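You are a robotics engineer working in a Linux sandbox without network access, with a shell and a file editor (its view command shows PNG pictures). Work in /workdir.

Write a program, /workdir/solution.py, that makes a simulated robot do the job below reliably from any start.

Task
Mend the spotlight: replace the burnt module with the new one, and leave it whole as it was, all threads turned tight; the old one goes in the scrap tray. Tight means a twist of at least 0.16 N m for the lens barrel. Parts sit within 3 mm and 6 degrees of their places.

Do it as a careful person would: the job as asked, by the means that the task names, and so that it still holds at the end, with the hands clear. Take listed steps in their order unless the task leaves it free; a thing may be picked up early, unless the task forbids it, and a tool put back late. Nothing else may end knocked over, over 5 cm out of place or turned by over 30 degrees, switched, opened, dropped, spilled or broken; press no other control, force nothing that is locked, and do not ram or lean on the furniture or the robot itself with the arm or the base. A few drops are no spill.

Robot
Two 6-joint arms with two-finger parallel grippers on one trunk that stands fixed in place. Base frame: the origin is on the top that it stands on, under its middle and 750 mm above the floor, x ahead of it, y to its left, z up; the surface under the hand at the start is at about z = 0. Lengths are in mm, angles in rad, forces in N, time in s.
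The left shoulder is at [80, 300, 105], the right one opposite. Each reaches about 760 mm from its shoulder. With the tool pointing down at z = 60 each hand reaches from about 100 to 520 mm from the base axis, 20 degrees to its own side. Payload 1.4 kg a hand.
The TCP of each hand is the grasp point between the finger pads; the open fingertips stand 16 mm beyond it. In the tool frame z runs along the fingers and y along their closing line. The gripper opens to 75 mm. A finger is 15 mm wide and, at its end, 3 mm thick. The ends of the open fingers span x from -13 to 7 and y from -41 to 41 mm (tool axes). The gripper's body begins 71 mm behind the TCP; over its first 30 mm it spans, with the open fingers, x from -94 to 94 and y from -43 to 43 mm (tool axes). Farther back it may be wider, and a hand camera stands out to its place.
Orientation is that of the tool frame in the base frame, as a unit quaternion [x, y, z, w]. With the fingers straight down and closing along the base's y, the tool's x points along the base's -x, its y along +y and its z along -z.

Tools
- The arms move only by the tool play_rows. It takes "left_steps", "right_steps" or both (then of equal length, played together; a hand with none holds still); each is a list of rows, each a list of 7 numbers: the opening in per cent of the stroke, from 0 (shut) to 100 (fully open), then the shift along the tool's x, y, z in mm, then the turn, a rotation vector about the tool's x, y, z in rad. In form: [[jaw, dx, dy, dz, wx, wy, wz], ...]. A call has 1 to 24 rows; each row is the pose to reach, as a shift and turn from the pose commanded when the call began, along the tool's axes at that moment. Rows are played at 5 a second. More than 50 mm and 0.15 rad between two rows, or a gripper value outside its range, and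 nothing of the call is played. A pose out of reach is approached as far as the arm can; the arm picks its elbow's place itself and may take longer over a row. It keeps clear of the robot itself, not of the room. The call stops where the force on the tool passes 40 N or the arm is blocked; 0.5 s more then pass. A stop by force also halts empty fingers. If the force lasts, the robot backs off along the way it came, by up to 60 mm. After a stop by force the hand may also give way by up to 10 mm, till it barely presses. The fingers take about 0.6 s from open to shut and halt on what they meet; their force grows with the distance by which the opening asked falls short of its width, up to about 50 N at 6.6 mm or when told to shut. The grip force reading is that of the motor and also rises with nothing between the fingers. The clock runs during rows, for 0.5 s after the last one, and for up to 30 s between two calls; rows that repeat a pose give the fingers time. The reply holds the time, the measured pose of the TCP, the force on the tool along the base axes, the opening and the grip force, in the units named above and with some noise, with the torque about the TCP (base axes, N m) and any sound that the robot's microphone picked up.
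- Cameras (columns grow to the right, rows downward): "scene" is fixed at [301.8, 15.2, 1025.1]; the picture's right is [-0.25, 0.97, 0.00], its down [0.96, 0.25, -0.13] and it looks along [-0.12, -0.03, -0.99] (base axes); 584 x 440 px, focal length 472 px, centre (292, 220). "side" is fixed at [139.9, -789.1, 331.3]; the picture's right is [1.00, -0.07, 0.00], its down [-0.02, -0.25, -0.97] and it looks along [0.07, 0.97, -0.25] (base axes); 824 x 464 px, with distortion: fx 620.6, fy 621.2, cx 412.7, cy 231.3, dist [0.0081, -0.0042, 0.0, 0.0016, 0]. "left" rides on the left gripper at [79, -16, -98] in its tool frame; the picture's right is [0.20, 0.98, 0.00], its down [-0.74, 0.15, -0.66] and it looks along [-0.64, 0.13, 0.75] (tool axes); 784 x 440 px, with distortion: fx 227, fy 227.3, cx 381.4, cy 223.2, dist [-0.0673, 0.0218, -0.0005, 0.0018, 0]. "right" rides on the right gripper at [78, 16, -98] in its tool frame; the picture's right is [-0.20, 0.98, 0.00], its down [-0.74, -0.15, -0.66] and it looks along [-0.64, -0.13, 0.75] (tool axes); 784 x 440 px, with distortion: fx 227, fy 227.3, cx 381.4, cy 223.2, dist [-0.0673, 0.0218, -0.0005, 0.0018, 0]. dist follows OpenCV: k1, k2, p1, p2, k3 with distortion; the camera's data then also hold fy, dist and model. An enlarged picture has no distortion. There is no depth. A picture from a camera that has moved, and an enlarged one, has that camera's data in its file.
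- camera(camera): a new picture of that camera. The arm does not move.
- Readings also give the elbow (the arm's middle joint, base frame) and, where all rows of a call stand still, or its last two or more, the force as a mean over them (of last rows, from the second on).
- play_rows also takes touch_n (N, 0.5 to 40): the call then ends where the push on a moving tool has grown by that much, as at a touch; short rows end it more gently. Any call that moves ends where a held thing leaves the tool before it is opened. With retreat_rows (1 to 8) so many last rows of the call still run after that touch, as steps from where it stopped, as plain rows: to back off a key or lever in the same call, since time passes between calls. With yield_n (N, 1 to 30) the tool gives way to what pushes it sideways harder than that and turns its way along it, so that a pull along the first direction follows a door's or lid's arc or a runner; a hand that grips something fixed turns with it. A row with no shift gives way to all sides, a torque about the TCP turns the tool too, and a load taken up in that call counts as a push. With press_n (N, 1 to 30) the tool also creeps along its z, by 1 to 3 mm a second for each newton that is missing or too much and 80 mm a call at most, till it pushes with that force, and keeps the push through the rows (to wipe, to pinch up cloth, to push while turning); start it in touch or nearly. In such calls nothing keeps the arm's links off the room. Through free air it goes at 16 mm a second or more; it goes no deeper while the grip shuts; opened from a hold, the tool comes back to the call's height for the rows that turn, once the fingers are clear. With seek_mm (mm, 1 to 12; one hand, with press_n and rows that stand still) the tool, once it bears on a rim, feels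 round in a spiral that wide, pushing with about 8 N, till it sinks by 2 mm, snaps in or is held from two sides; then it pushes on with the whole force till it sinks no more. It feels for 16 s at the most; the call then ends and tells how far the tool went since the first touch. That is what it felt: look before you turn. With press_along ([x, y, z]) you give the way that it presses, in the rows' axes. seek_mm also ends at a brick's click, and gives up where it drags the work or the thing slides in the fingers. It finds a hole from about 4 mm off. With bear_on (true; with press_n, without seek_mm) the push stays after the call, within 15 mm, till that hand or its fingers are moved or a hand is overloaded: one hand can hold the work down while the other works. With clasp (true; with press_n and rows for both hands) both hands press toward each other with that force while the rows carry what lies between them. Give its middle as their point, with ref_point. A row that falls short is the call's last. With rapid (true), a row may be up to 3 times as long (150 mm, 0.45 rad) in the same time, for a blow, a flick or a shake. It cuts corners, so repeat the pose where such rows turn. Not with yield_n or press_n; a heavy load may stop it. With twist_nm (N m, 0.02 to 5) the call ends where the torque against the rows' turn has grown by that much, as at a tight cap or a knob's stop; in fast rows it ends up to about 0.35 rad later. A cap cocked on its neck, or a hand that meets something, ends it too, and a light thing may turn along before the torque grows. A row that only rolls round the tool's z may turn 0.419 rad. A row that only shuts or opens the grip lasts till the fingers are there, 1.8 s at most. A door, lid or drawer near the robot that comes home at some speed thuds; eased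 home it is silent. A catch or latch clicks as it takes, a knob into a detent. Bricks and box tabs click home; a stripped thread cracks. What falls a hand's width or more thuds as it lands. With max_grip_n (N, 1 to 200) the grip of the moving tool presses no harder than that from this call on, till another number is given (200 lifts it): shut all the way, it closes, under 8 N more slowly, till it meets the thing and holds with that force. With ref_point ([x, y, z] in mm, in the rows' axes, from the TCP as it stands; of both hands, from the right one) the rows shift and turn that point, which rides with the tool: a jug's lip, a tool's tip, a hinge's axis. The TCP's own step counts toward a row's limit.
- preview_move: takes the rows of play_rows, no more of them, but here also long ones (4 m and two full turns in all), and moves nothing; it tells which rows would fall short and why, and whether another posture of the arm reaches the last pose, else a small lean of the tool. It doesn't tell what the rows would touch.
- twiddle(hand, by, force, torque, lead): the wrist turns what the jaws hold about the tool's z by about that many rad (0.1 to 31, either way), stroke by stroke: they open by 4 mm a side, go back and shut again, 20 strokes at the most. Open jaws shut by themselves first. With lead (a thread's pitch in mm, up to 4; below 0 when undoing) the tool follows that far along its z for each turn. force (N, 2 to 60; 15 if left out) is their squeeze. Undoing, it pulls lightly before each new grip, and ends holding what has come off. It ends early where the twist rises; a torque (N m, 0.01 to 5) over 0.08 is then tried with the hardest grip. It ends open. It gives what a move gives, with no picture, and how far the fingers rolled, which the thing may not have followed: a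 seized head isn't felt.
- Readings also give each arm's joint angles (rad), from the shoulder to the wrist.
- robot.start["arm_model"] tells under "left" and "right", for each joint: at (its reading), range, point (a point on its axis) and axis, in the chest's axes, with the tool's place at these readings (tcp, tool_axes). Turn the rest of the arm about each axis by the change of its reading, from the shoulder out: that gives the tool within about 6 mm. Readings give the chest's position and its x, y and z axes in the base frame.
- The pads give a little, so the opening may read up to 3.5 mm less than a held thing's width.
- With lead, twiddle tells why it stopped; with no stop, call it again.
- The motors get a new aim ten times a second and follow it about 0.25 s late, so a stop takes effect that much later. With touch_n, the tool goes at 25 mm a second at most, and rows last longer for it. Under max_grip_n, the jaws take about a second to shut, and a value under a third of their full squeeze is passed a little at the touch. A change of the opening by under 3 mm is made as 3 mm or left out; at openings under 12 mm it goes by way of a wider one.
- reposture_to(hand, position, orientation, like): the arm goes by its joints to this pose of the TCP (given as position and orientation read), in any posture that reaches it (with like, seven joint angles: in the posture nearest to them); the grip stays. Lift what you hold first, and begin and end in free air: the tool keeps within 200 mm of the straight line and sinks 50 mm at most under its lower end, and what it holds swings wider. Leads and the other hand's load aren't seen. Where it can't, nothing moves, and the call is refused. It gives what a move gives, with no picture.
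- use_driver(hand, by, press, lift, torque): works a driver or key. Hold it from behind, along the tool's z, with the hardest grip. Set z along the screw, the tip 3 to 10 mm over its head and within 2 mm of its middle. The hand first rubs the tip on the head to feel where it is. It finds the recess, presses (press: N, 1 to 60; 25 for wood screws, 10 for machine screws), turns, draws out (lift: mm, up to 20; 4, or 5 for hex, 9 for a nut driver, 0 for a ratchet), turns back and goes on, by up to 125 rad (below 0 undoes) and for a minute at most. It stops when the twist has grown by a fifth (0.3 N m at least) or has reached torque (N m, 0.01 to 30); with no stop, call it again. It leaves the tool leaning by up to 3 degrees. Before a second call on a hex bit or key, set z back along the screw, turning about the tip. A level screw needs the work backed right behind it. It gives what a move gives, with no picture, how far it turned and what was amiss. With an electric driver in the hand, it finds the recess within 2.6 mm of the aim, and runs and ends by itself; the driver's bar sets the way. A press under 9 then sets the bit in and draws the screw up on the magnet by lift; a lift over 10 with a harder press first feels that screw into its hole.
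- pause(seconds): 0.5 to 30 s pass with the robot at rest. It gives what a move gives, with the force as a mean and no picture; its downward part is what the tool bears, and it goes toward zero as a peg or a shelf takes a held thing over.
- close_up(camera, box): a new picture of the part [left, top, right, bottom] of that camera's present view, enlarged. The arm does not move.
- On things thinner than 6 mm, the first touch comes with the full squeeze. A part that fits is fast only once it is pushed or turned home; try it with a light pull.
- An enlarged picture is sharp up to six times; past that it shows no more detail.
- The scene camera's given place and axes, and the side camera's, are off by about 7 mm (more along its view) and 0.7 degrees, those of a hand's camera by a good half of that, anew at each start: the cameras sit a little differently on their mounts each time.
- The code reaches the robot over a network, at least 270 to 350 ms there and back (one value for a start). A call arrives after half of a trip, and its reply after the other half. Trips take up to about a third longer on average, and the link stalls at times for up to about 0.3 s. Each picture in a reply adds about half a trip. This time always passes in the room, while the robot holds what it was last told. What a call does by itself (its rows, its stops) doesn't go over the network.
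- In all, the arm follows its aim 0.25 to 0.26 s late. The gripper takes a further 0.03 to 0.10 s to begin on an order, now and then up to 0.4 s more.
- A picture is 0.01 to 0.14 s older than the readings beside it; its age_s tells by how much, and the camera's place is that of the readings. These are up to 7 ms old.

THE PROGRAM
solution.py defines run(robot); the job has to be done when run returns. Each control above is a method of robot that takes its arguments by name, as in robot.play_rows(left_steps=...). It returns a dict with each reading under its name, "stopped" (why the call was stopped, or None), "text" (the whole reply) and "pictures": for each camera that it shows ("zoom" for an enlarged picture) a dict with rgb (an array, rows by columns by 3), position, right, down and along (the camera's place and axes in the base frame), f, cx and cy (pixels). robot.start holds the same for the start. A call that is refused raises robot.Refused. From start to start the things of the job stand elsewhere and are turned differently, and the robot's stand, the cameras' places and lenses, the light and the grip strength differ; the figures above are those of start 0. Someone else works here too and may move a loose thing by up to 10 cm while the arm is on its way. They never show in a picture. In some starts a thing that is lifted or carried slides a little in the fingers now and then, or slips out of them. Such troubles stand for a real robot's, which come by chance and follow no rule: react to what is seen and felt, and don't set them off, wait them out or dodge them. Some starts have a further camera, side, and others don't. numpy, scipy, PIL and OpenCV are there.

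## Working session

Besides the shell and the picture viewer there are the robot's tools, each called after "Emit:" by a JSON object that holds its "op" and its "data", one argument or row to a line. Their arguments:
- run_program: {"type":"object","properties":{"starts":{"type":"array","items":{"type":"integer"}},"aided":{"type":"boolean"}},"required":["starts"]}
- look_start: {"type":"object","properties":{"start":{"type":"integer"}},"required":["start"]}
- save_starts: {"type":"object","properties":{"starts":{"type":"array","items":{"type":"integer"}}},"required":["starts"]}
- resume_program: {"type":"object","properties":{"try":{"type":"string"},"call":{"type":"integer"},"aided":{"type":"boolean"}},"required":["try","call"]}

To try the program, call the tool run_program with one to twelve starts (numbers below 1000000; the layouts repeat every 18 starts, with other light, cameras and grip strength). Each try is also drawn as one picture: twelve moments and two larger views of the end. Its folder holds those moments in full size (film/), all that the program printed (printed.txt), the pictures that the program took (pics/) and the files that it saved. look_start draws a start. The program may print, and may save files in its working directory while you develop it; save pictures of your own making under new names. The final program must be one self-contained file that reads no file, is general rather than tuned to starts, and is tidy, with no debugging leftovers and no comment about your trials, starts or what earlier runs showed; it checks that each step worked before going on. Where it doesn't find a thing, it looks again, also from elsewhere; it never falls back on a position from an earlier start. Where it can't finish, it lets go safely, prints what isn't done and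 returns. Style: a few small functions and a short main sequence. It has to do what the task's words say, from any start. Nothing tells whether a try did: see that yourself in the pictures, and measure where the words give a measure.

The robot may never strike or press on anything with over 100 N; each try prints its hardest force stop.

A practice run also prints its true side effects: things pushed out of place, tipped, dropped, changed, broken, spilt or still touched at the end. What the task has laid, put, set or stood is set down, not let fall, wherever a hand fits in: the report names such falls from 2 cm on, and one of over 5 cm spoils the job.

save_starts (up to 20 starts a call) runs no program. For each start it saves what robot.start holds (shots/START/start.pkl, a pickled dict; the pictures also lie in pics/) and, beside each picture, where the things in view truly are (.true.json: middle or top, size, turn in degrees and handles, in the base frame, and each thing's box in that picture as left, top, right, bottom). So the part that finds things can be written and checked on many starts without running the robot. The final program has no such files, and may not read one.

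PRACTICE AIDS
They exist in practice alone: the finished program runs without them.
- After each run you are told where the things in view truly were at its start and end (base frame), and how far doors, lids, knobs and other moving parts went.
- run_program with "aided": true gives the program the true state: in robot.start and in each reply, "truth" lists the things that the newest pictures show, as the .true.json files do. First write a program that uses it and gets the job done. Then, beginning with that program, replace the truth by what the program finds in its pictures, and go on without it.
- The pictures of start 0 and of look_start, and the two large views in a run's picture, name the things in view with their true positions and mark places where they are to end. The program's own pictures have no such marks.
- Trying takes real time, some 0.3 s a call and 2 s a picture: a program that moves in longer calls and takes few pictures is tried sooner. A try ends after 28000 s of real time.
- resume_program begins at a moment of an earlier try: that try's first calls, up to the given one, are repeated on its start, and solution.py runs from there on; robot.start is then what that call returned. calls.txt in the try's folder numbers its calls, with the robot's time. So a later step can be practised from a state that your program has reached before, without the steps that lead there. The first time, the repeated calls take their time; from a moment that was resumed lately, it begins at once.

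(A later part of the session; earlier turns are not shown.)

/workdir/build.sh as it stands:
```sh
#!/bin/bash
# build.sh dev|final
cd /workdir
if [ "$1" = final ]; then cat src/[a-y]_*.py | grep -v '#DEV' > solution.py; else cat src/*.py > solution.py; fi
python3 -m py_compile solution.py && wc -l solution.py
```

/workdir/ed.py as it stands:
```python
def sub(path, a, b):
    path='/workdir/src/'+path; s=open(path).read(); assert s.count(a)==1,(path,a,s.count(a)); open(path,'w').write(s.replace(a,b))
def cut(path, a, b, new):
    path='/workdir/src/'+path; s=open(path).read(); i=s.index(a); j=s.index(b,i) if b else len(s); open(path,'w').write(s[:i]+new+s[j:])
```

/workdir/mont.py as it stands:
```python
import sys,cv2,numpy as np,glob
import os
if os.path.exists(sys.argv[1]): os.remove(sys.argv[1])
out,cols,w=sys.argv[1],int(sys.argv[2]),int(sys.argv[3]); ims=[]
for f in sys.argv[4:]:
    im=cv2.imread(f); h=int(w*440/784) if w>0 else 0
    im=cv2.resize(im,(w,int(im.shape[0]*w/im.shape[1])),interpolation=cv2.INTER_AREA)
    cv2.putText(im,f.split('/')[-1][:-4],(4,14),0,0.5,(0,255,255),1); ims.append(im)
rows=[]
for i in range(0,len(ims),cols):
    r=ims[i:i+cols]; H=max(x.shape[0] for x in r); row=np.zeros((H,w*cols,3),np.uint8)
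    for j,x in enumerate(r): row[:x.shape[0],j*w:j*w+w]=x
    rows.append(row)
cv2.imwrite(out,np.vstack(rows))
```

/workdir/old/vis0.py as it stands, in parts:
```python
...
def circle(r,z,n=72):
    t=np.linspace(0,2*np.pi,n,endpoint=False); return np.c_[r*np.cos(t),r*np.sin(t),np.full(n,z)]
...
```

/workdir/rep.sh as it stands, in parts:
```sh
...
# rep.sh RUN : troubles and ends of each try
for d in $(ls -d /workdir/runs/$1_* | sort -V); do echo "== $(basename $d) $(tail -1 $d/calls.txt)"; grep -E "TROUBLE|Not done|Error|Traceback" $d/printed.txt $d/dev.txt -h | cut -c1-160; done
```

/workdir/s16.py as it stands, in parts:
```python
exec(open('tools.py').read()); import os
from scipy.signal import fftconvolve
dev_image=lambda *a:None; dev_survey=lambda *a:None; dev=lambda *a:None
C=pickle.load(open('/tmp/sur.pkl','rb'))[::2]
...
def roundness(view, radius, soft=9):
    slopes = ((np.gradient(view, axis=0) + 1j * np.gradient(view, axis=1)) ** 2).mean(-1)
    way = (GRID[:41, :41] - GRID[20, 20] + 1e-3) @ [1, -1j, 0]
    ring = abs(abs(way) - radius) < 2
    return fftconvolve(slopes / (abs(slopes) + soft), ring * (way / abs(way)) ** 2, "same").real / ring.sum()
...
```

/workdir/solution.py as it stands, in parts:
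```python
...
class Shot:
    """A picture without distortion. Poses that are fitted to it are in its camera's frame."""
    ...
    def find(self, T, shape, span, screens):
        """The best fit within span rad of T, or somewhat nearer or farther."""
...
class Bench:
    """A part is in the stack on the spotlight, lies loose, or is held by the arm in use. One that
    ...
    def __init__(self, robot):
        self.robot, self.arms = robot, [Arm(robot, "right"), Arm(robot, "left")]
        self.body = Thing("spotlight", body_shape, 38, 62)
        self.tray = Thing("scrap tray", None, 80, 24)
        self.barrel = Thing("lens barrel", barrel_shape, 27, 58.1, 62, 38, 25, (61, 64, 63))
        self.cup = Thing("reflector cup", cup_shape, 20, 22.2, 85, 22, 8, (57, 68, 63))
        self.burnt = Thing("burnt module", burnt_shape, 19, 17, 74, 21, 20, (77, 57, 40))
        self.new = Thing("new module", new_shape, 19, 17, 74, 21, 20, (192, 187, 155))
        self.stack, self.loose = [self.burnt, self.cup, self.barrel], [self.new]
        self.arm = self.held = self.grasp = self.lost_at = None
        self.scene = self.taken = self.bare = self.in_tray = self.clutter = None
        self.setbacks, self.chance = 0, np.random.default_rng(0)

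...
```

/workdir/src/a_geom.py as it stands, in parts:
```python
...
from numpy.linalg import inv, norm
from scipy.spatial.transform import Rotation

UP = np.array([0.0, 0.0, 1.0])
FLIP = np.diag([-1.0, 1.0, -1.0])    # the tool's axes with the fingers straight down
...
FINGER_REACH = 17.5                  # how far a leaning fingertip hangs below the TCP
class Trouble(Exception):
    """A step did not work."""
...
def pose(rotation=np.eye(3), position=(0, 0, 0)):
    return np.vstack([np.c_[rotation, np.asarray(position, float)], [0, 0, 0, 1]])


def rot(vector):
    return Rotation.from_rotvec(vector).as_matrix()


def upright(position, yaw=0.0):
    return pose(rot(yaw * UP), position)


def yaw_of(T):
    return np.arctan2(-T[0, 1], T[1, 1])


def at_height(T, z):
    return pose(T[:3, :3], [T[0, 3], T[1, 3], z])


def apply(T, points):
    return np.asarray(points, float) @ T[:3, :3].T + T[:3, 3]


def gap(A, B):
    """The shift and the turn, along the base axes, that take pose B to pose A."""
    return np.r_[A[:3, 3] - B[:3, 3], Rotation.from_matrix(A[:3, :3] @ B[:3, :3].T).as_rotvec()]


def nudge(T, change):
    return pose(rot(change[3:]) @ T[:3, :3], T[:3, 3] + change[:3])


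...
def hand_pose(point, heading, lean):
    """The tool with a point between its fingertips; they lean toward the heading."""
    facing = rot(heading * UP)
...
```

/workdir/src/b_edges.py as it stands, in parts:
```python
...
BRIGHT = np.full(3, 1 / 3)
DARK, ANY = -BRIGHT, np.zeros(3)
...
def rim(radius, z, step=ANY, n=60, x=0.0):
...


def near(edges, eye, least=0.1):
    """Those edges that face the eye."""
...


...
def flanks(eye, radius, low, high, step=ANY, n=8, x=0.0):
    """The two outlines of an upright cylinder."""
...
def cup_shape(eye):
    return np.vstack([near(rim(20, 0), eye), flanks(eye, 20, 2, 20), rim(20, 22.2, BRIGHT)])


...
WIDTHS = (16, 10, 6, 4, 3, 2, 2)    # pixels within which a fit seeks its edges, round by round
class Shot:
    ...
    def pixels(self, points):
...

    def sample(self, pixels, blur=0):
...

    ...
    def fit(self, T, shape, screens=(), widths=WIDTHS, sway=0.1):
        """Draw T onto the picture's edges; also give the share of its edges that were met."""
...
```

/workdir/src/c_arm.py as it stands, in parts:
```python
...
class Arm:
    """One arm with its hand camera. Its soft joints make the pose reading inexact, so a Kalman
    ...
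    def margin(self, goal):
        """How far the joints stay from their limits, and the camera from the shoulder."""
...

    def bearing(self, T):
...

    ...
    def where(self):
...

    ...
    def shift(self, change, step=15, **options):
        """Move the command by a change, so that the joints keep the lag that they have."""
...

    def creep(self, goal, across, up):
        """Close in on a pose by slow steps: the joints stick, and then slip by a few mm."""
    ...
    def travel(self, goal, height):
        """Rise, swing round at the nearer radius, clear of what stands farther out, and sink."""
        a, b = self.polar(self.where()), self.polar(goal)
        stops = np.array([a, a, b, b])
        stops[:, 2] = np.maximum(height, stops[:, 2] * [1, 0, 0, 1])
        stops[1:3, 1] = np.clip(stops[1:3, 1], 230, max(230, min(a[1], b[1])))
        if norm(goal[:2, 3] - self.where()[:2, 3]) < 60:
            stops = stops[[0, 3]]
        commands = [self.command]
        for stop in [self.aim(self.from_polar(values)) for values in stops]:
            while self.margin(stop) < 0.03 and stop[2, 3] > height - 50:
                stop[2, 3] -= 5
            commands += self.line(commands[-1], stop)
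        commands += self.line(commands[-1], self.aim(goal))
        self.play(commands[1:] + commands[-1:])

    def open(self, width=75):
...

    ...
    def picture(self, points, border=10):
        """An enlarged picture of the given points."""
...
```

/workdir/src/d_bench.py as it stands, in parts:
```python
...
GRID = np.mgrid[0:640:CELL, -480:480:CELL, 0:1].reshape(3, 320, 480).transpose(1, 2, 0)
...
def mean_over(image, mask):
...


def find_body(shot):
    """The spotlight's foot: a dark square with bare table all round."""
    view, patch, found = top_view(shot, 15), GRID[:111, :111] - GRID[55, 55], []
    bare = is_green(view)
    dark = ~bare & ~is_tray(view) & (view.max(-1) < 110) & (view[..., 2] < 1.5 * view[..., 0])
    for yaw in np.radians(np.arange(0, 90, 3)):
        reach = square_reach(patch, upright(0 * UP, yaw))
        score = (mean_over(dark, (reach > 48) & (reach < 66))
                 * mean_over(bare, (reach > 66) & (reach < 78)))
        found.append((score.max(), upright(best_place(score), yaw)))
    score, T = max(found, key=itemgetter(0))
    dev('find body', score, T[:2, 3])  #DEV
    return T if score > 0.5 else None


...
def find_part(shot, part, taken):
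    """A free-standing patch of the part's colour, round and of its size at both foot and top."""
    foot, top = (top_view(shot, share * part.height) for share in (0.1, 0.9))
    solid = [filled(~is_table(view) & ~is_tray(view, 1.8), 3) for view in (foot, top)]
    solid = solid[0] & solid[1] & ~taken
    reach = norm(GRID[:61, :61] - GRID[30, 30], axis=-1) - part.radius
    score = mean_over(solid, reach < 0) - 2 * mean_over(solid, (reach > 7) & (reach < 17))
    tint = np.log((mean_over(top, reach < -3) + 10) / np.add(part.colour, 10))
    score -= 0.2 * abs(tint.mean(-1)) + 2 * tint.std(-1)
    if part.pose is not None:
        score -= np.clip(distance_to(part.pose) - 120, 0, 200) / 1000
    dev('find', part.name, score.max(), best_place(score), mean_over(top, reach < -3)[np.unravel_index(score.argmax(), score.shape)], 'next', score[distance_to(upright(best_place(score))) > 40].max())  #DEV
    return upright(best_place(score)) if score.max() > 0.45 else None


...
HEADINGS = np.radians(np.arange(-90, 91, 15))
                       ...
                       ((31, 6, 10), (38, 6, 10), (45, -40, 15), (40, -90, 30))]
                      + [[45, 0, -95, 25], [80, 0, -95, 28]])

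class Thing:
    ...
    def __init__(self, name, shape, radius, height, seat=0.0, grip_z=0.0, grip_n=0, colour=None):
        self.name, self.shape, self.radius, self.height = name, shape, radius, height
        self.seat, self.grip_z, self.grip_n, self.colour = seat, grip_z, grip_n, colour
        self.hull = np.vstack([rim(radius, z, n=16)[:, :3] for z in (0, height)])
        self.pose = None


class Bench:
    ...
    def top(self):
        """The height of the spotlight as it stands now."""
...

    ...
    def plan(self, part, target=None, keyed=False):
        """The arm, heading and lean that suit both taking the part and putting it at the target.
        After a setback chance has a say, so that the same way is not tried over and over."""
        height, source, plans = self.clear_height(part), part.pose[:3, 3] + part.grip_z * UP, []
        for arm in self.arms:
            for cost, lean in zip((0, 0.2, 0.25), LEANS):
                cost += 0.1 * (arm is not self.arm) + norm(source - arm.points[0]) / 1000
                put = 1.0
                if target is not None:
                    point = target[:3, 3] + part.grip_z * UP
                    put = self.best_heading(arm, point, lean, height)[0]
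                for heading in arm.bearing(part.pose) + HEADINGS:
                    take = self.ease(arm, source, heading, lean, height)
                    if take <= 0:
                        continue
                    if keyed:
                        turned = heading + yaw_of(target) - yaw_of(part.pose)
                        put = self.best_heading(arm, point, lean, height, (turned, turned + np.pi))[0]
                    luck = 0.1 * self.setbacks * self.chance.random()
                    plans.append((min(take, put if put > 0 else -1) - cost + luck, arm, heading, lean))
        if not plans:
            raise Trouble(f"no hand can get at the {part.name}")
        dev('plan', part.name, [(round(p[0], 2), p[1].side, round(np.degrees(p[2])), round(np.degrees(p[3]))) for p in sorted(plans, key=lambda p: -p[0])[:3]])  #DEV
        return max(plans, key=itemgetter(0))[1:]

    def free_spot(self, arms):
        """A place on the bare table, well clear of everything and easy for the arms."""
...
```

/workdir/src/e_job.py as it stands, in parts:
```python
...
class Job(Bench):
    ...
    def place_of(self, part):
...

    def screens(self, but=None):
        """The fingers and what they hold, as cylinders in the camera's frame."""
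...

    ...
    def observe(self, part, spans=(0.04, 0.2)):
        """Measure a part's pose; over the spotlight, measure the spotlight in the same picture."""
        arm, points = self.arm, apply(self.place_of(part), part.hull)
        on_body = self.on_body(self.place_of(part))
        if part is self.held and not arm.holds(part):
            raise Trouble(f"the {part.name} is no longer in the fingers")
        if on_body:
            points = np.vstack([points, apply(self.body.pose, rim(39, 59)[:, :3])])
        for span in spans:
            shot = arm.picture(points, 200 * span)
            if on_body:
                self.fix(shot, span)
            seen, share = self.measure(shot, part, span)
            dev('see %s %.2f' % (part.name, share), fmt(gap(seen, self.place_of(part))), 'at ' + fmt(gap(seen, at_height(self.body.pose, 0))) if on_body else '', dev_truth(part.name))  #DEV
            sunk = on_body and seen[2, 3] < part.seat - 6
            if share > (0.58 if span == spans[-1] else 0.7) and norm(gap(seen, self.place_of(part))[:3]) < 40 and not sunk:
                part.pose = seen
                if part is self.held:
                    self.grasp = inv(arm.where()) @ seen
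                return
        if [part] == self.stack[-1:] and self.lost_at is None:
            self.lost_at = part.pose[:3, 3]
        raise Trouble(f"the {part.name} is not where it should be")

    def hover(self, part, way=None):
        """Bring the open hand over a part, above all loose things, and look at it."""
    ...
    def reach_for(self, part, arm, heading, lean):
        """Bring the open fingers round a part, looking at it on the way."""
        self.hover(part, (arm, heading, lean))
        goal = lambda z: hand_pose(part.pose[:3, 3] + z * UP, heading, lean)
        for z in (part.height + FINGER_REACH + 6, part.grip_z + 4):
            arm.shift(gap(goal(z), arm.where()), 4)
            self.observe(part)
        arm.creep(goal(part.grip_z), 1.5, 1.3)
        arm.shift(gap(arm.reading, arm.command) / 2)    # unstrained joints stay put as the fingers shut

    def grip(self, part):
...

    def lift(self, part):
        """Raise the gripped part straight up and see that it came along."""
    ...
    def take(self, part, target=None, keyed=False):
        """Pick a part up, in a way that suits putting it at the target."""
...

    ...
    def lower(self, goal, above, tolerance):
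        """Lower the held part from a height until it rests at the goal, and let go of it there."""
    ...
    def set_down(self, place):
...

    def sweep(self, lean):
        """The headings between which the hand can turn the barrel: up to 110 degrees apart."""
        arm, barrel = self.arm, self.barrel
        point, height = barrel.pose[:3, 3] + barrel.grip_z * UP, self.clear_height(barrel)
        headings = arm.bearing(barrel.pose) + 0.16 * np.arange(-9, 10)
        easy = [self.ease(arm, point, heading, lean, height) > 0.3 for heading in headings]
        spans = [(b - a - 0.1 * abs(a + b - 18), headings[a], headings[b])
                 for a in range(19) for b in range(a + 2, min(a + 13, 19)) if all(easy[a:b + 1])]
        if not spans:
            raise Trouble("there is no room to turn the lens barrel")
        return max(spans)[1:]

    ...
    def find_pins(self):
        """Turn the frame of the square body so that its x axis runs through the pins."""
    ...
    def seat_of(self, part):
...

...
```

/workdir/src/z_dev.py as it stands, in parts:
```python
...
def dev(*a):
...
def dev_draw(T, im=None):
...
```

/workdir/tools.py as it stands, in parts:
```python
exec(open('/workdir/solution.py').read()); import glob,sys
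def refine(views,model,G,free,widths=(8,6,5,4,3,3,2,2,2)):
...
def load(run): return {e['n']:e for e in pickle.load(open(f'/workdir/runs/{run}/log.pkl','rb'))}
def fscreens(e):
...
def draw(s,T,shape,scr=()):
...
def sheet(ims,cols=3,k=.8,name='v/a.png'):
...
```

```bash
cd /workdir && cat ed.py && cat > e10.py <<'E'
from ed import *
sub('src/a_geom.py','from scipy.spatial','from scipy.signal import fftconvolve\nfrom scipy.spatial')
sub('src/b_edges.py','''    return np.vstack([near(rim(20, 0), eye), flanks(eye, 20, 2, 20), rim(20, 22.2, BRIGHT)])
''','''    foot = [rim(20, 0), rim(10.5, 0, DARK)] if eye[2] < 0 else [near(rim(20, 0), eye)]
    mouth = rim(20, 22.2, BRIGHT) if eye[2] > 22.2 else near(rim(20, 22.2), eye)
    return np.vstack(foot + [flanks(eye, 20, 2, 20), mouth])
''')
sub('src/c_arm.py','''            while self.margin(stop) < 0.03 and stop[2, 3] > height - 50:''','''            while self.margin(stop) < 0.03 and stop[2, 3] > 165:''')
sub('src/d_bench.py','''def find_body(shot):''','''def roundness(view, radius):
    """How fully a circle of this radius, drawn about each cell, runs along edges."""
    slopes = ((np.gradient(view, axis=0) + 1j * np.gradient(view, axis=1)) ** 2).mean(-1)
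    way = (GRID[:41, :41] - GRID[20, 20] + 1e-3) @ [1, -1j, 0]
    ring = (abs(abs(way) - radius) < 2) * (way / abs(way)) ** 2
    return fftconvolve(slopes / (abs(slopes) + 9), ring / abs(ring).sum(), "same").real


def find_body(shot):''')
sub('src/d_bench.py','''"""A free-standing patch of the part's colour, round and of its size at both foot and top."""''','''"""A patch of the part's colour and size, at both foot and top, with a round rim."""''')
sub('src/d_bench.py','''    score = mean_over(solid, reach < 0) - 2 * mean_over(solid, (reach > 7) & (reach < 17))
''','''    score = mean_over(solid, reach < 0) - mean_over(solid, (reach > 7) & (reach < 17))
''')
sub('src/d_bench.py','''    score -= 0.2 * abs(tint.mean(-1)) + 2 * tint.std(-1)
''','''    score += roundness(top, part.radius) - 0.2 * abs(tint.mean(-1)) - 4 * tint.std(-1)
''')
sub('src/d_bench.py','''score.max() > 0.45 else''','''score.max() > 1.0 else''')
sub('src/d_bench.py','''+ [[45, 0, -95, 25], [80, 0, -95, 28]])''','''+ [[45, 0, -95, 25], [80, 0, -95, 28], [0, 0, -160, 38]])''')
sub('src/e_job.py','''            if share > (0.58 if span == spans[-1] else 0.7) and norm(gap(seen, self.place_of(part))[:3]) < 40 and not sunk:
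''','''            astray = norm(gap(seen, self.place_of(part))[:3]) > 40
            if share > (0.7 if span < 0.1 else 0.63) and not sunk and not astray:
''')
sub('src/e_job.py','''        goal = lambda z: hand_pose(part.pose[:3, 3] + z * UP, heading, lean)
        for z in (part.height + FINGER_REACH + 6, part.grip_z + 4):
            arm.shift(gap(goal(z), arm.where()), 4)
            self.observe(part)
        arm.creep(goal(part.grip_z), 1.5, 1.3)
''','''        goal = lambda rise: hand_pose(apply(part.pose, part.grip_z * UP) + rise * UP, heading, lean)
        for rise in (part.height - part.grip_z + FINGER_REACH + 6, 4):
            arm.shift(gap(goal(rise), arm.where()), 4)
            self.observe(part)
        arm.creep(goal(0), 1.5, 1.3)
''')
sub('src/e_job.py','''    def sweep(self, lean):''','''    def upturned(self, cup):
        self.hover(cup, self.plan(cup, self.seat_of(cup)))
        shot = self.arm.picture(apply(cup.pose, cup.hull))
        T, share = shot.fit(inv(shot.pose) @ cup.pose @ cup.over, cup.shape, self.screens(), WIDTHS[3:])
        dev_draw(T)  #DEV
        dev('upturned %.2f' % share)  #DEV
        return share > 0.85

    def turn_over(self, cup):
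        """Take an upturned cup into the open, and right it by two quarter turns from new grips."""
        self.take(cup)
        self.set_down(self.free_spot([self.arm]))
        arm, point, lean = self.arm, cup.pose[:3, 3] + cup.grip_z * UP, 0.6
        ease, heading = max((min(self.ease(arm, point, heading, lean - turn, 90) for turn in (0, np.pi / 2)),
                             heading) for heading in arm.bearing(cup.pose) + HEADINGS)
        dev('turn over', ease, np.degrees(heading))  #DEV
        if ease <= 0:
            raise Trouble(f"there is no room to turn the {cup.name} over")
        for frame, z in ((cup.over, cup.radius), (pose(), 0)):
            self.reach_for(cup, arm, heading, lean)
            self.grip(cup)
            self.lift(cup)
            cup.pose, self.grasp = cup.pose @ frame, self.grasp @ frame
            goal = nudge(at_height(cup.pose, z), np.r_[0, 0, 0, np.pi / 2 * arm.where()[:3, 1]])
            self.lower(goal, z + 30, 4)
            heading = yaw_of(pose(rot(np.pi / 2 * UP) @ cup.pose[:3, [1, 2, 0]]))

    def sweep(self, lean):''')
sub('src/e_job.py','''        if keyed:
            self.find_pins()
''','''        if part is self.cup and self.upturned(part):
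            self.turn_over(part)
        if keyed:
            self.find_pins()
''')
sub('src/d_bench.py','''        self.pose = None
''','''        self.pose, self.over = None, pose(FLIP, height * UP)
''')
E
python3 e10.py && ./build.sh dev && python3 - <<'E'
exec(open('/workdir/tools.py').read())
# sign checks
H=hand_pose(np.array([0,0,20.]),0.3,0.6); G=nudge(H,np.r_[0,0,0,np.pi/2*H[:3,1]]); print(gap(G,hand_pose(np.array([0,0,20.]),0.3,0.6-np.pi/2)))
cup=upright([0,0,0],1.0)@pose(FLIP,22*UP); lying=nudge(cup,np.r_[0,0,0,np.pi/2*H[:3,1]]); print(lying[:3,2], yaw_of(pose(rot(np.pi / 2 * UP) @ lying[:3, [1, 2, 0]])))
E
grep -n "" runs/026_start119/calls.txt | sed -n 94,106p; grep -n "" runs/026_start113/calls.txt | sed -n 136,150p
```

```text
def sub(path, a, b):
    path='/workdir/src/'+path; s=open(path).read(); assert s.count(a)==1,(path,a,s.count(a)); open(path,'w').write(s.replace(a,b))
def cut(path, a, b, new):
    path='/workdir/src/'+path; s=open(path).read(); i=s.index(a); j=s.index(b,i) if b else len(s); open(path,'w').write(s[:i]+new+s[j:])
94:94 204.9 s play_rows
95:95 208.3 s play_rows
96:96 210.1 s play_rows
97:97 210.4 s close_up
98:98 214.9 s play_rows
99:99 216.7 s pause
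100:100 218.1 s play_rows
101:101 222.7 s play_rows
102:102 223.0 s close_up
103:103 225.6 s play_rows
104:104 231.2 s play_rows
105:105 231.5 s close_up
106:106 232.2 s close_up
136:136 268.1 s play_rows
137:137 269.1 s play_rows
138:138 269.6 s close_up
139:139 270.2 s close_up
140:140 272.5 s play_rows
141:141 272.8 s close_up
142:142 275.5 s play_rows
143:143 275.8 s close_up
144:144 277.4 s play_rows
145:145 278.6 s play_rows
146:146 282.0 s play_rows
147:147 283.8 s play_rows
148:148 284.2 s close_up
149:149 288.2 s play_rows
150:150 288.6 s close_upTraceback (most recent call last):
  File "/workdir/e10.py", line 2, in <module>
    sub('src/a_geom.py','from scipy.spatial','from scipy.signal import fftconvolve\nfrom scipy.spatial')
    ~~~^^^^^^^^^^^^^^^^^^^^^^^^^^^^^^^^^^^^^^^^^^^^^^^^^^^^^^^^^^^^^^^^^^^^^^^^^^^^^^^^^^^^^^^^^^^^^^^^^
  File "/workdir/ed.py", line 2, in sub
    path='/workdir/src/'+path; s=open(path).read(); assert s.count(a)==1,(path,a,s.count(a)); open(path,'w').write(s.replace(a,b))
                                 ~~~~^^^^^^
FileNotFoundError: [Errno 2] No such file or directory: '/workdir/src/src/a_geom.py'
```

```bash
cd /workdir && sed -i "s#sub('src/#sub('#" e10.py && sed -i '/heading = yaw_of(pose(rot(np.pi/d' e10.py && python3 e10.py && cat >> src/z_dev.py <<'E'
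RESUME = None
if RESUME:
    _init = Bench.__init__
    def _new(self, robot):
        _init(self, robot); exec(RESUME, globals(), dict(j=self))
    Bench.__init__ = _new
E
cat > res.sh <<'E'
#!/bin/bash
# res.sh 'python state code' : dev build that starts from a given state
cd /workdir; ./build.sh dev; python3 - "$1" <<'P'
import sys
s=open('solution.py').read().replace('RESUME = None','RESUME = %r'%sys.argv[1]); open('solution.py','w').write(s)
P
E
chmod +x res.sh; ./res.sh 'j.stack=[j.burnt]; j.loose=[j.new,j.barrel,j.cup]' && cat > s18.py <<'E'
exec(open('/workdir/tools.py').read())
# how an upright cup scores as an upturned one, and the reverse
import random
over=pose(FLIP,22.2*UP); out=[]; ims=[]
for run in sorted(glob.glob('runs/026_start*')):
    L=load(run[5:]); lines=[l for l in open(run+'/dev.txt') if 'see reflector cup' in l and ' at [' not in l and 'z 0.0' in l and 'tilt 0' in l and float(l.split()[5])>0.8]
    for l in lines[-6:-3]+lines[:1]:
        e=L[int(l[1:].split()[0])]; s=Shot(e['pic']); s.pose=e['where']@e['mount']; t=e['truth']['reflector cup']; scr=fscreens(e)
        T,sh=s.find(inv(s.pose)@upright([*t['centre'][:2],0]),cup_shape,0.25,scr)
        out.append((round(sh,2),round(s.fit(T@over,cup_shape,scr,WIDTHS[3:])[1],2)))
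print(sorted(out,key=lambda x:-x[1])[:12],len(out))
L=load('026_start119')
for n in (32,40):
    e=L[n]; s=Shot(e['pic']); s.pose=e['where']@e['mount']; scr=fscreens(e)
    T,sh=s.find(inv(s.pose)@upright([215,122,0])@over,cup_shape,0.25,scr); print(n,sh); ims.append(draw(s,T,cup_shape,scr))
sheet(ims,2,1)
E
python3 s18.py
```

```text
1265 solution.py
[(0.98, 0.73), (0.99, 0.73), (0.97, 0.68), (0.98, 0.68), (0.97, 0.68), (0.98, 0.68), (0.95, 0.66), (0.97, 0.66), (0.97, 0.65), (0.98, 0.65), (0.86, 0.65), (0.86, 0.65)] 30
32 0.7467532467532467
40 0.6975308641975309
```

View /workdir/v/a.png

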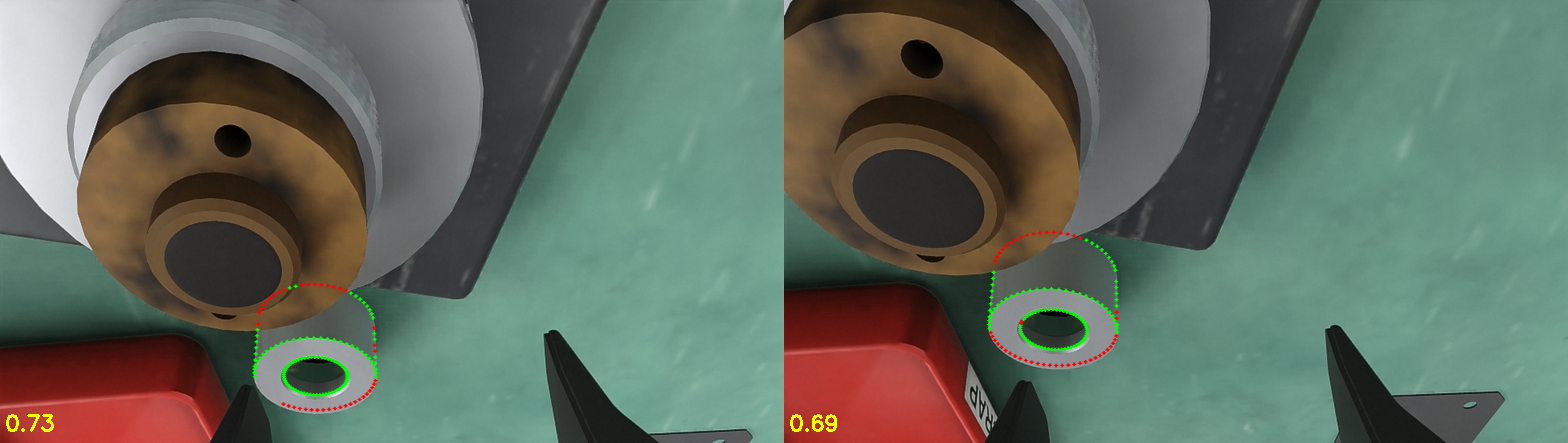

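```bash
cd /workdir && cat > e11.py <<'E'
from ed import *
sub('b_edges.py','''    foot = [rim(20, 0), rim(10.5, 0, DARK)] if eye[2] < 0 else [near(rim(20, 0), eye)]
    mouth = rim(20, 22.2, BRIGHT) if eye[2] > 22.2 else near(rim(20, 22.2), eye)
    return np.vstack(foot + [flanks(eye, 20, 2, 20), mouth])
''','''    ends = [rim(20, z, BRIGHT) if shown else near(rim(20, z), eye)
            for z, shown in ((0, eye[2] < 0), (22.2, eye[2] > 22.2))]
    return np.vstack(ends + [flanks(eye, 20, 2, 20)])
''')
E
python3 e11.py; ./res.sh 'j.stack=[j.burnt]; j.loose=[j.new,j.barrel,j.cup]'; cat > s18.py <<'E'
exec(open('/workdir/tools.py').read())
out=[]; ims=[]
def mottle(s,T):
    face=s.sample(s.pixels(apply(T, rim(15.5, 22.2)[:, :3]))[None])[0].mean(1)
    lo,hi=np.percentile(face,[15,85]); return round(float(hi/lo),2)
for run in sorted(glob.glob('runs/02[56]_start*')):
    L=load(run[5:]); lines=[l for l in open(run+'/dev.txt') if 'see reflector cup' in l and ' at [' not in l and 'z 0.0' in l and 'tilt 0' in l and float(l.split()[5])>0.8]
    for l in lines[-3:-1]+lines[:1]:
        e=L[int(l[1:].split()[0])]; s=Shot(e['pic']); s.pose=e['where']@e['mount']; t=e['truth']['reflector cup']; scr=fscreens(e)
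        T,sh=s.find(inv(s.pose)@upright([*t['centre'][:2],0]),cup_shape,0.25,scr)
        out.append(mottle(s,T))
print(sorted(out))
L=load('026_start119')
for n in (32,40):
    e=L[n]; s=Shot(e['pic']); s.pose=e['where']@e['mount']; scr=fscreens(e)
    T,sh=s.find(inv(s.pose)@upright([215,122,0]),cup_shape,0.25,scr); print(n,sh,mottle(s,T))
E
python3 s18.py
```

```text
1265 solution.py
[2.06, 2.24, 2.35, 2.45, 2.45, 2.45, 2.5, 2.52, 2.6, 2.6, 2.62, 2.63, 2.66, 2.74, 2.77, 3.03, 3.04, 3.06, 3.24, 3.24, 3.25, 3.29, 3.33, 3.36, 3.46, 3.47, 3.48, 3.5, 3.51, 3.55, 3.58, 3.67, 3.67, 3.68, 3.69, 3.72, 3.72, 3.75, 3.75, 3.84, 3.86, 3.97, 4.06, 4.13, 4.23, 4.24, 4.25, 4.3, 4.37, 4.47, 4.64, 4.87, 5.32, 5.61, 5.82, 6.05, 6.15, 6.58, 6.74, 7.09, 7.11, 7.33, 7.43, 7.72, 7.92, 8.01]
32 0.8172043010752689 1.03
40 0.8627450980392157 1.04
```

```bash
cd /workdir && cat > e12.py <<'E'
from ed import *
cut('e_job.py','    def upturned(self, cup):','    def turn_over','''    def upturned(self, cup):
        """The cup's underside is an even grey; its mirrored inside is mottled."""
        self.hover(cup, self.plan(cup, self.seat_of(cup)))
        ring = apply(cup.pose, rim(15.5, cup.height)[:, :3])
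        shot = self.arm.picture(ring)
        dark, bright = np.percentile(shot.sample(shot.pixels(apply(inv(shot.pose), ring))[None]), [15, 85])
        dev('upturned', dark, bright)  #DEV
        return bright < 1.4 * dark

''')
sub('d_bench.py','''        self.pose, self.over = None, pose(FLIP, height * UP)
''','''        self.pose = None
''')
sub('e_job.py','((cup.over, cup.radius), (pose(), 0))','((pose(FLIP, cup.height * UP), cup.radius), (pose(), 0))')
E
python3 e12.py; ./res.sh 'j.stack=[j.burnt]; j.loose=[j.new,j.barrel,j.cup]'; grep -n "STEP scrap" runs/026_start113/dev.txt; awk '$2>296 && $2<306' runs/026_start113/calls.txt
```

```text
1266 solution.py
198:[41 297s] STEP scrap burnt module
154 297.1 s play_rows
155 297.4 s close_up
156 303.2 s play_rows
157 304.7 s play_rows
158 305.0 s close_up
```

Emit:
{"op": "resume_program", "data": {
  "try": "026_start119",
  "call": 101,
  "aided": true
}}

```text
start 119: the program ran to its end; ended at 223 s after 0 calls; force stops 0; side effects: none; picture: runs/027_start119/film.png
truly, at the start (base frame, mm): spotlight body middle [214.0, 9.0, 41.0], turned -105.0 degrees; new module middle [383.0, -103.0, 9.0], turned -104.0 degrees; reflector cup middle [214.0, 9.0, 96.0], turned -105.0 degrees; lens barrel middle [214.0, 9.0, 91.0], turned -105.0 degrees; burnt module middle [214.0, 9.0, 83.0], turned -105.0 degrees; scrap top [305.0, 190.0, 4.0], turned -87.0 degrees; scrap tray middle [305.0, 190.0, 14.0], turned -87.0 degrees; leaflet middle [602.0, 56.0, 133.0], turned -99.0 degrees; blue tote middle [675.0, -500.0, 50.0], turned -91.0 degrees
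truly, at the end (base frame, mm): spotlight body middle [214.0, 9.0, 41.0], turned -105.0 degrees; new module middle [383.0, -103.0, 9.0], turned -104.0 degrees; reflector cup middle [215.0, 122.0, 11.0], turned -27.0 degrees; lens barrel middle [377.0, 40.0, 29.0], turned -123.0 degrees; burnt module middle [213.0, 10.0, 83.0], turned -105.0 degrees; scrap top [305.0, 190.0, 4.0], turned -87.0 degrees; scrap tray middle [305.0, 190.0, 14.0], turned -87.0 degrees; blue tote middle [675.0, -500.0, 50.0], turned -91.0 degrees
Traceback (most recent call last):
  File "solution.py", line 1256, in run
    try: _run(robot)
         ~~~~^^^^^^^
  File "solution.py", line 1211, in run
    job = Job(robot)
  File "solution.py", line 1265, in _new
    _init(self, robot); exec(RESUME, globals(), dict(j=self))
    ~~~~~^^^^^^^^^^^^^
  File "solution.py", line 646, in __init__
    self.robot, self.arms = robot, [Arm(robot, "right"), Arm(robot, "left")]
                                    ~~~^^^^^^^^^^^^^^^^
  File "solution.py", line 336, in __init__
    self.lens = robot.start["pictures"][side]
                ~~~~~~~~~~~~~~~~~~~~~~~^^^^^^
KeyError: 'right'
```

```bash
cd /workdir && python3 - <<'E'
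from ed import *
sub('z_dev.py','''        _init(self, robot); exec''','''        for c in ('scene', 'left', 'right'): robot.start['pictures'][c] = robot.camera(camera=c)['pictures'][c]
        _init(self, robot); exec''')
E
./res.sh 'j.stack=[j.burnt]; j.loose=[j.new,j.barrel,j.cup]'
```

```text
1267 solution.py
```

Emit:
{"op": "resume_program", "data": {
  "try": "026_start119",
  "call": 101,
  "aided": true
}}

```text
start 119: the program ran to its end; ended at 474 s after 152 calls; force stops 0; side effects: ps reflector is still touched; picture: runs/028_start119/film.png
truly, at the start (base frame, mm): spotlight body middle [214.0, 9.0, 41.0], turned -105.0 degrees; new module middle [383.0, -103.0, 9.0], turned -104.0 degrees; reflector cup middle [214.0, 9.0, 96.0], turned -105.0 degrees; lens barrel middle [214.0, 9.0, 91.0], turned -105.0 degrees; burnt module middle [214.0, 9.0, 83.0], turned -105.0 degrees; scrap top [305.0, 190.0, 4.0], turned -87.0 degrees; scrap tray middle [305.0, 190.0, 14.0], turned -87.0 degrees; leaflet middle [602.0, 56.0, 133.0], turned -99.0 degrees; blue tote middle [675.0, -500.0, 50.0], turned -91.0 degrees
truly, at the end (base frame, mm): spotlight body middle [214.0, 9.0, 41.0], turned -105.0 degrees; new module middle [214.0, 9.0, 83.0], turned -105.0 degrees; reflector cup middle [295.0, 368.0, 118.0], turned -164.0 degrees; lens barrel middle [377.0, 40.0, 29.0], turned -123.0 degrees; burnt module middle [308.0, 195.0, 13.0], turned -68.0 degrees; scrap top [304.0, 191.0, 4.0], turned -88.0 degrees; scrap tray middle [304.0, 191.0, 14.0], turned -88.0 degrees; leaflet middle [602.0, 56.0, 133.0], turned -99.0 degrees; blue tote middle [675.0, -500.0, 50.0], turned -91.0 degrees
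Setback: something is in the way of the left hand
Setback: the left hand cannot bring the reflector cup to its place
Setback: the left arm did not get where it was sent
Setback: the left arm did not get where it was sent
Setback: the left arm did not get where it was sent
Setback: the left arm did not get where it was sent
Setback: the left arm did not get where it was sent
Setback: the left arm did not get where it was sent
Not done: put_on reflector cup, screw_on lens barrel, scrap burnt module
```

```bash
cd /workdir && n=$(grep -n 'STEP put_on reflector' runs/028_start119/dev.txt | head -1 | cut -d: -f1); sed -n "$n,\$p" runs/028_start119/dev.txt | cut -c1-260 | head -100
```

```text
[24 369s] STEP put_on reflector cup
[24 375s]    play r 24  p [ 273.1 -447.6  119.3] lag [-0.2 -2.2  3.8] [ 0.1  0.2 -0.3] F [-0.7, 1.2, -0.9] Mz 0.0 open 54.0
[24 377s]    play r 5  p [ 260.5 -467.7  157.5] lag [-1.5  0.3  2.1] [ 0.3  0.2 -0.2] F [-0.8, 0.0, -0.4] Mz 0.02 open 54.0
[24 377s] find body 0.85818714 [216.  10.]
[24 377s] find tray 56.0 [306.   192.34   0.  ]
[24 377s] find lens barrel 1.6655625 [380.  44.   0.] [60.66 64.71 63.52] next 0.7664795
[24 377s] find burnt module 1.5857323 [310. 196.   0.] [75.44 60.12 44.35] next 0.52892697
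[24 377s] find reflector cup 1.4111542 [216. 122.   0.] [105.44 111.03 111.27] next 0.58720607
[24 377s] plan reflector cup [(0.47, 'left', -124, 20), (0.29, 'left', 41, 20), (0.25, 'right', 40, 20)]
[24 380s]    play l 2  p [255.3 469.  160.3] lag [ 3.7 -1.4 -0.7] [-0.5 -0.5  0.1] F [-0.2, -0.1, 0.2] Mz -0.04 open 62.0
[24 385s]    play l 24  p [268.2 190.4 120.6] lag [ 1.3 -1.4  1.8] [-0.7 -0.2 -0.8] F [0.8, 0.5, 1.3] Mz 0.0 open 62.0
[24 388s]    play l 10  p [213.9 127.   88.1] lag [ 3.8 -2.5 -1.1] [-0.4 -0.1 -0.8] F [0.2, -0.7, 0.3] Mz 0.04 open 62.0
[25 388s] see reflector cup 0.99 [ 1.4  0.3 -1.4] [-0.3  0.5 -0. ]  TRUE [215.0, 122.0] yaw -27.0 tilt 180 z 0.0
[26 388s] upturned 142.03387908935548 159.95350189208983
[26 388s] plan reflector cup [(0.5, 'left', -123, 20), (0.42, 'left', 42, 20), (0.2, 'left', -123, 10)]
[26 390s]    play l 2  p [213.4 126.8  87.8] lag [ 4.3 -2.3 -0.8] [-0.4 -0.1 -0.6] F [0.1, 0.7, 0.9] Mz 0.0 open 62.0
[26 392s]    play l 6  p [214.7 124.3  88.5] lag [ 4.5  0.5 -1.5] [-0.2  0.1  0.2] F [0.0, -0.5, 0.6] Mz -0.01 open 62.0
[27 392s] see reflector cup 0.99 [-0.1  0.  -0.3] [-0. -0. -0.]  TRUE [215.0, 122.0] yaw -27.0 tilt 180 z 0.0
[27 396s]    play l 13  p [217.9 127.8  44.9] lag [ 4.7 -2.2 -2.2] [-0.7 -0.   0.1] F [0.0, 0.1, 0.6] Mz 0.05 open 62.0
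[28 396s] see reflector cup 0.99 [-0.6  0.7  0. ] [ 0.1  0.  -0. ]  TRUE [215.0, 122.0] yaw -27.0 tilt 180 z 0.0
[28 399s]    play l 7  p [218.6 125.9  23.9] lag [ 4.1 -2.6 -1.7] [-0.7  0.2  0.2] F [0.1, -0.2, 0.4] Mz 0.0 open 62.0
[29 399s] see reflector cup 1.00 [-0.7 -0.1  0.2] [ 0.1  0.1 -0. ]  TRUE [215.0, 122.0] yaw -27.0 tilt 180 z 0.0
[29 401s]    play l 4  p [218.3 124.6  19.4] lag [ 3.4 -2.1 -0.5] [-0.6 -0.   0.4] F [0.7, -0.3, 1.4] Mz 0.05 open 62.0
[29 402s]    play l 2  p [217.2 125.3  18.5] lag [ 2.8 -1.8  0.6] [-0.4 -0.1  0.2] F [0.6, 0.0, 0.3] Mz 0.0 open 62.0
[29 406s]    play l 2 {'max_grip_n': 8} p [216.8 125.1  18.5] lag [ 3.3 -1.6  0.7] [-0.4 -0.1  0.2] F [1.1, 0.9, 0.9] Mz -0.01 open 39.5
[29 407s]    play l 4  p [210.8 130.6  39.9] lag [ 6.2 -5.   5.3] [-1.  -1.   0.1] F [0.8, 0.9, -1.1] Mz -0.02 open 39.5
[30 407s] see reflector cup 1.00 [-0.9 -0.3 -0.1] [-0.1 -0.1  0. ]  TRUE [207.0, 127.0] yaw -27.0 tilt 179 z 21.0
[30 414s]    play l 24  p [285.6 316.7 135.3] lag [ 4.4 -0.5  1. ] [-0.4 -1.   1. ] F [0.0, -1.4, 0.0] Mz -0.03 open 39.5
[30 416s]    play l 8  p [301.8 350.6  67.6] lag [ 1.9  0.2 -3.1] [-0.3 -0.2  0.8] F [-0.7, -0.3, 0.2] Mz -0.02 open 39.0
[31 416s] see reflector cup 0.92 [ 0.1 -0.1 -0.2] [-0.2 -0.3 -0. ]  TRUE [307.0, 346.0] yaw 129.0 tilt 178 z 49.0
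[31 416s]    miss [ 1.8  0.1 -2.5] [-0.1  0.1  0.9]
[31 421s]    play l 24 {'touch_n': 5} p [298.  352.4  16.5] lag [  4.7  -1.9 -22.5] [-0.3 -0.3  0.3] F [0.1, 0.1, -0.8] Mz 0.01 open 38.5 stopped in row 20 (left hand): the force on the tool changed by as much as was asked; the commanded pose now lies on the r
[32 421s] see reflector cup 0.89 [-0.6 -0.2  1.6] [0.5 0.7 0. ]  TRUE [304.0, 348.0] yaw 132.0 tilt 179 z 0.0
[32 423s]    play l 2  p [299.3 350.8  17.2] lag [-1.3  1.6 -0.7] [ 0.5  0.4 -0. ] F [-0.3, -0.2, 1.5] Mz 0.02 open 55.5
[32 424s]    play l 3  p [296.  351.   43.5] lag [2.5 1.5 2.8] [ 0.6 -0.6 -0. ] F [-0.6, 0.3, -0.9] Mz -0.01 open 55.5
[33 424s] see reflector cup 0.95 [ 0.2  1.4 -0.5] [ 1.4  0.3 -0. ]  TRUE [304.0, 348.0] yaw 132.0 tilt 180 z 0.0
[33 424s] turn over 0.5640531944152954 -77.1021052128188
[33 426s]    play l 2  p [296.3 351.8  44. ] lag [2.2 0.7 2.3] [ 0.3 -0.6 -0.1] F [-0.6, 0.3, -1.0] Mz 0.01 open 61.5
[33 432s]    play l 24  p [299.4 360.3  91.9] lag [ 0.1 -2.8 -4.8] [-0.6  0.2 -0.1] F [0.7, 0.3, 0.9] Mz 0.02 open 61.5
[34 432s] see reflector cup 1.00 [ 0.5 -0.7 -2.4] [-1.2 -0.   0. ]  TRUE [304.0, 348.0] yaw 132.0 tilt 180 z 0.0
[34 436s]    play l 14  p [299.3 356.7  40.2] lag [ 0.2 -3.5 -4.1] [-0.8  0.1 -0.1] F [-0.4, -0.8, 1.1] Mz -0.02 open 61.5
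[35 436s] see reflector cup 0.99 [ 0.2 -2.2  0.1] [ 0.1 -0.1 -0. ]  TRUE [304.0, 348.0] yaw 132.0 tilt 180 z 0.0
[35 438s]    play l 6  p [301.2 355.6  21.7] lag [-0.8 -4.9 -4.7] [-1.2  0.1 -0.1] F [-0.7, 0.5, 1.7] Mz 0.02 open 61.5
[36 438s] see reflector cup 0.98 [-0.1 -0.3 -0.1] [-0.  0.  0.]  TRUE [304.0, 348.0] yaw 132.0 tilt 180 z 0.0
[36 441s]    play l 5  p [300.1 353.8  17. ] lag [-0.5 -5.  -4.6] [-1.   0.1 -0.1] F [-0.6, 0.7, 0.2] Mz -0.04 open 61.5
[36 442s]    play l 2  p [299.8 353.9  16.8] lag [ 0.2 -2.6 -2.1] [-0.4 -0.  -0. ] F [-1.3, -0.3, 0.5] Mz 0.01 open 61.5
[36 445s]    play l 2 {'max_grip_n': 8} p [299.8 353.9  16.9] lag [ 0.2 -2.6 -2.2] [-0.4 -0.1 -0.2] F [-1.2, 0.0, 0.4] Mz -0.01 open 39.5
[36 447s]    play l 4  p [297.1 353.2  38.4] lag [2.6 0.7 3.4] [ 0.2 -0.7 -0.2] F [-0.6, -1.1, -1.5] Mz 0.01 open 39.5
[37 447s] see reflector cup 0.99 [-0.7  0.3  0.1] [-0.   0.1  0. ]  TRUE [301.0, 346.0] yaw 132.0 tilt 179 z 21.0
[38 447s] see reflector cup 0.94 [ 0.  0. -0.] [ 0. -0. -0.]  TRUE [301.0, 346.0] yaw 132.0 tilt 179 z 21.0
[38 447s]    miss [-0.  -0.  11.2] [87.6 20.5 -1.5]
[38 452s]    play l 16  p [299.4 358.9  73.1] lag [  0.1   0.7 -16. ] [ 0.3  0.2 -0.4] F [0.2, -1.8, 9.4] Mz 0.16 open 39.5
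[38 452s] TROUBLE something is in the way of the left hand
[38 452s] TROUBLE the left hand cannot bring the reflector cup to its place
[38 457s]    play l 24  p [298.2 360.3 115.4] lag [-31.7  79.2  22.7] [-28.5 -39.9  80.9] F [-0.5, 0.5, -0.1] Mz 0.0 open 39.5 left hand out of reach, approached as far as the arm can: row 3 (row 3: joint 4 at its end (1 is at the shoulder); short by 18.0 mm a
[38 457s] TROUBLE the left arm did not get where it was sent
[38 460s]    play l 24  p [298.7 360.7 116.2] lag [-36.1  83.1  22. ] [-28.7 -43.8  85.2] F [1.2, -0.7, -1.4] Mz 0.0 open 39.5 left hand out of reach, approached as far as the arm can: row 1 (row 1: joint 4 at its end (1 is at the shoulder); short by 21.0 mm a
[38 460s] TROUBLE the left arm did not get where it was sent
[38 463s]    play l 24  p [298.7 361.  116.7] lag [-35.9  83.   21.5] [-28.5 -43.7  85.1] F [0.1, 0.7, -0.7] Mz 0.0 open 39.5 left hand out of reach, approached as far as the arm can: row 1 (row 1: joint 4 at its end (1 is at the shoulder); short by 19.0 mm an
[38 463s] TROUBLE the left arm did not get where it was sent
[38 466s]    play l 24  p [298.9 360.9 119.5] lag [-37.9  86.   18.7] [-28.6 -45.8  87.8] F [0.4, -1.4, -0.5] Mz 0.02 open 39.5 left hand out of reach, approached as far as the arm can: row 1 (row 1: joint 4 at its end (1 is at the shoulder); short by 18.0 mm 
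[38 466s] TROUBLE the left arm did not get where it was sent
[38 468s]    play l 24  p [298.9 361.2 119.7] lag [-37.8  85.7  18.5] [-28.4 -46.1  87.8] F [0.7, -0.7, -0.5] Mz 0.06 open 39.5 left hand out of reach, approached as far as the arm can: row 1 (row 1: joint 4 at its end (1 is at the shoulder); short by 16.0 mm 
[38 468s] TROUBLE the left arm did not get where it was sent
[38 471s]    play l 24  p [298.7 362.2 120.9] lag [-37.6  84.7  17.2] [-28.3 -45.7  87.8] F [-0.5, 0.0, -0.4] Mz 0.02 open 39.5 left hand out of reach, approached as far as the arm can: row 1 (row 1: joint 4 at its end (1 is at the shoulder); short by 16.0 mm 
[38 471s] TROUBLE the left arm did not get where it was sent
[38 474s]    play l 24  p [298.9 362.7 121.8] lag [-37.6  84.5  16.3] [-28.6 -45.7  87.8] F [1.1, -0.2, -0.2] Mz 0.01 open 39.5 left hand out of reach, approached as far as the arm can: row 1 (row 1: joint 4 at its end (1 is at the shoulder); short by 14.0 mm 
[38 474s] real 285.5422053337097
```

```bash
cd /workdir && ls runs/028_start119/film; python3 mont.py v/a.png 2 900 runs/028_start119/film/10*.png runs/028_start119/film/11*.png; grep -A0 "out of reach" runs/028_start119/dev.txt | head -1 | cut -c150-900
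```

```text
00_218s.png
01_223s.png
02_252s.png
03_265s.png
04_281s.png
05_315s.png
06_332s.png
07_369s.png
08_388s.png
09_414s.png
10_460s.png
11_474s.png
, approached as far as the arm can: row 3 (row 3: joint 4 at its end (1 is at the shoulder); short by 18.0 mm and 0.0 rad)
```

View /workdir/v/a.png

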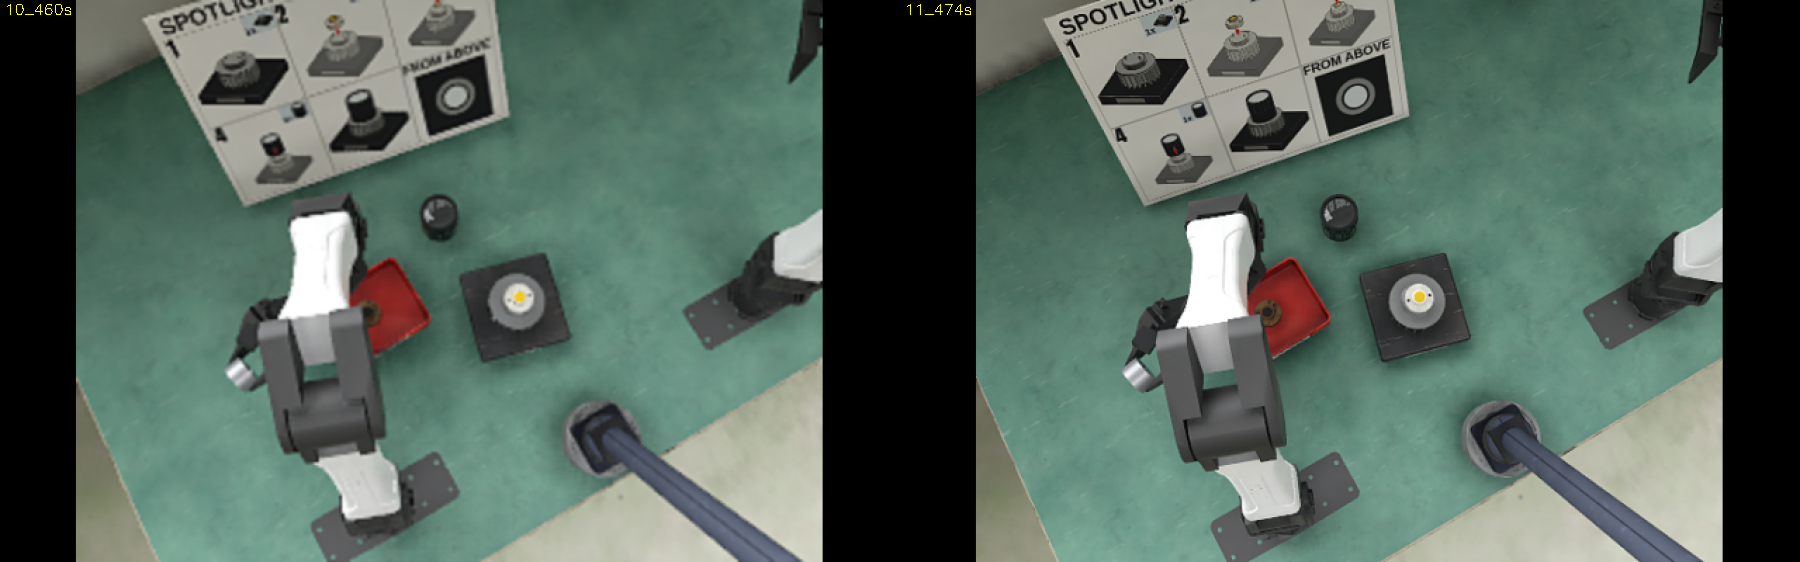

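```bash
cd /workdir && python3 - <<'E'
exec(open('tools.py').read())
S=pickle.load(open('shots/0/start.pkl','rb'))
class R: start=S
a=Arm(R(),'right'); s=Shot(S['pictures']['side']); im=s.rgb[:,:,::-1].copy(); k=4
c=s.pixels(apply(inv(s.pose),a.reading[:3,3]+[0,0,90])).astype(int)
im=cv2.resize(im,None,fx=k,fy=k,interpolation=cv2.INTER_CUBIC)
for x in range(-120,121,20):
  for z in range(-220,21,20):
    p=(s.pixels(apply(inv(s.pose)@a.reading,np.array([x,0,z])))+.5)*k; cv2.circle(im,tuple(p.astype(int)),4 if x==0 or z==0 else 2,(0,0,255) if x==0 or z==0 else (0,255,255),-1)
y0=max(0,c[1]-170); cv2.imwrite('v/a.png',cv2.resize(im[y0*k:(c[1]+150)*k,max(0,c[0]-190)*k:(c[0]+170)*k],None,fx=.7,fy=.7))
E
```

```text
(no output)
```

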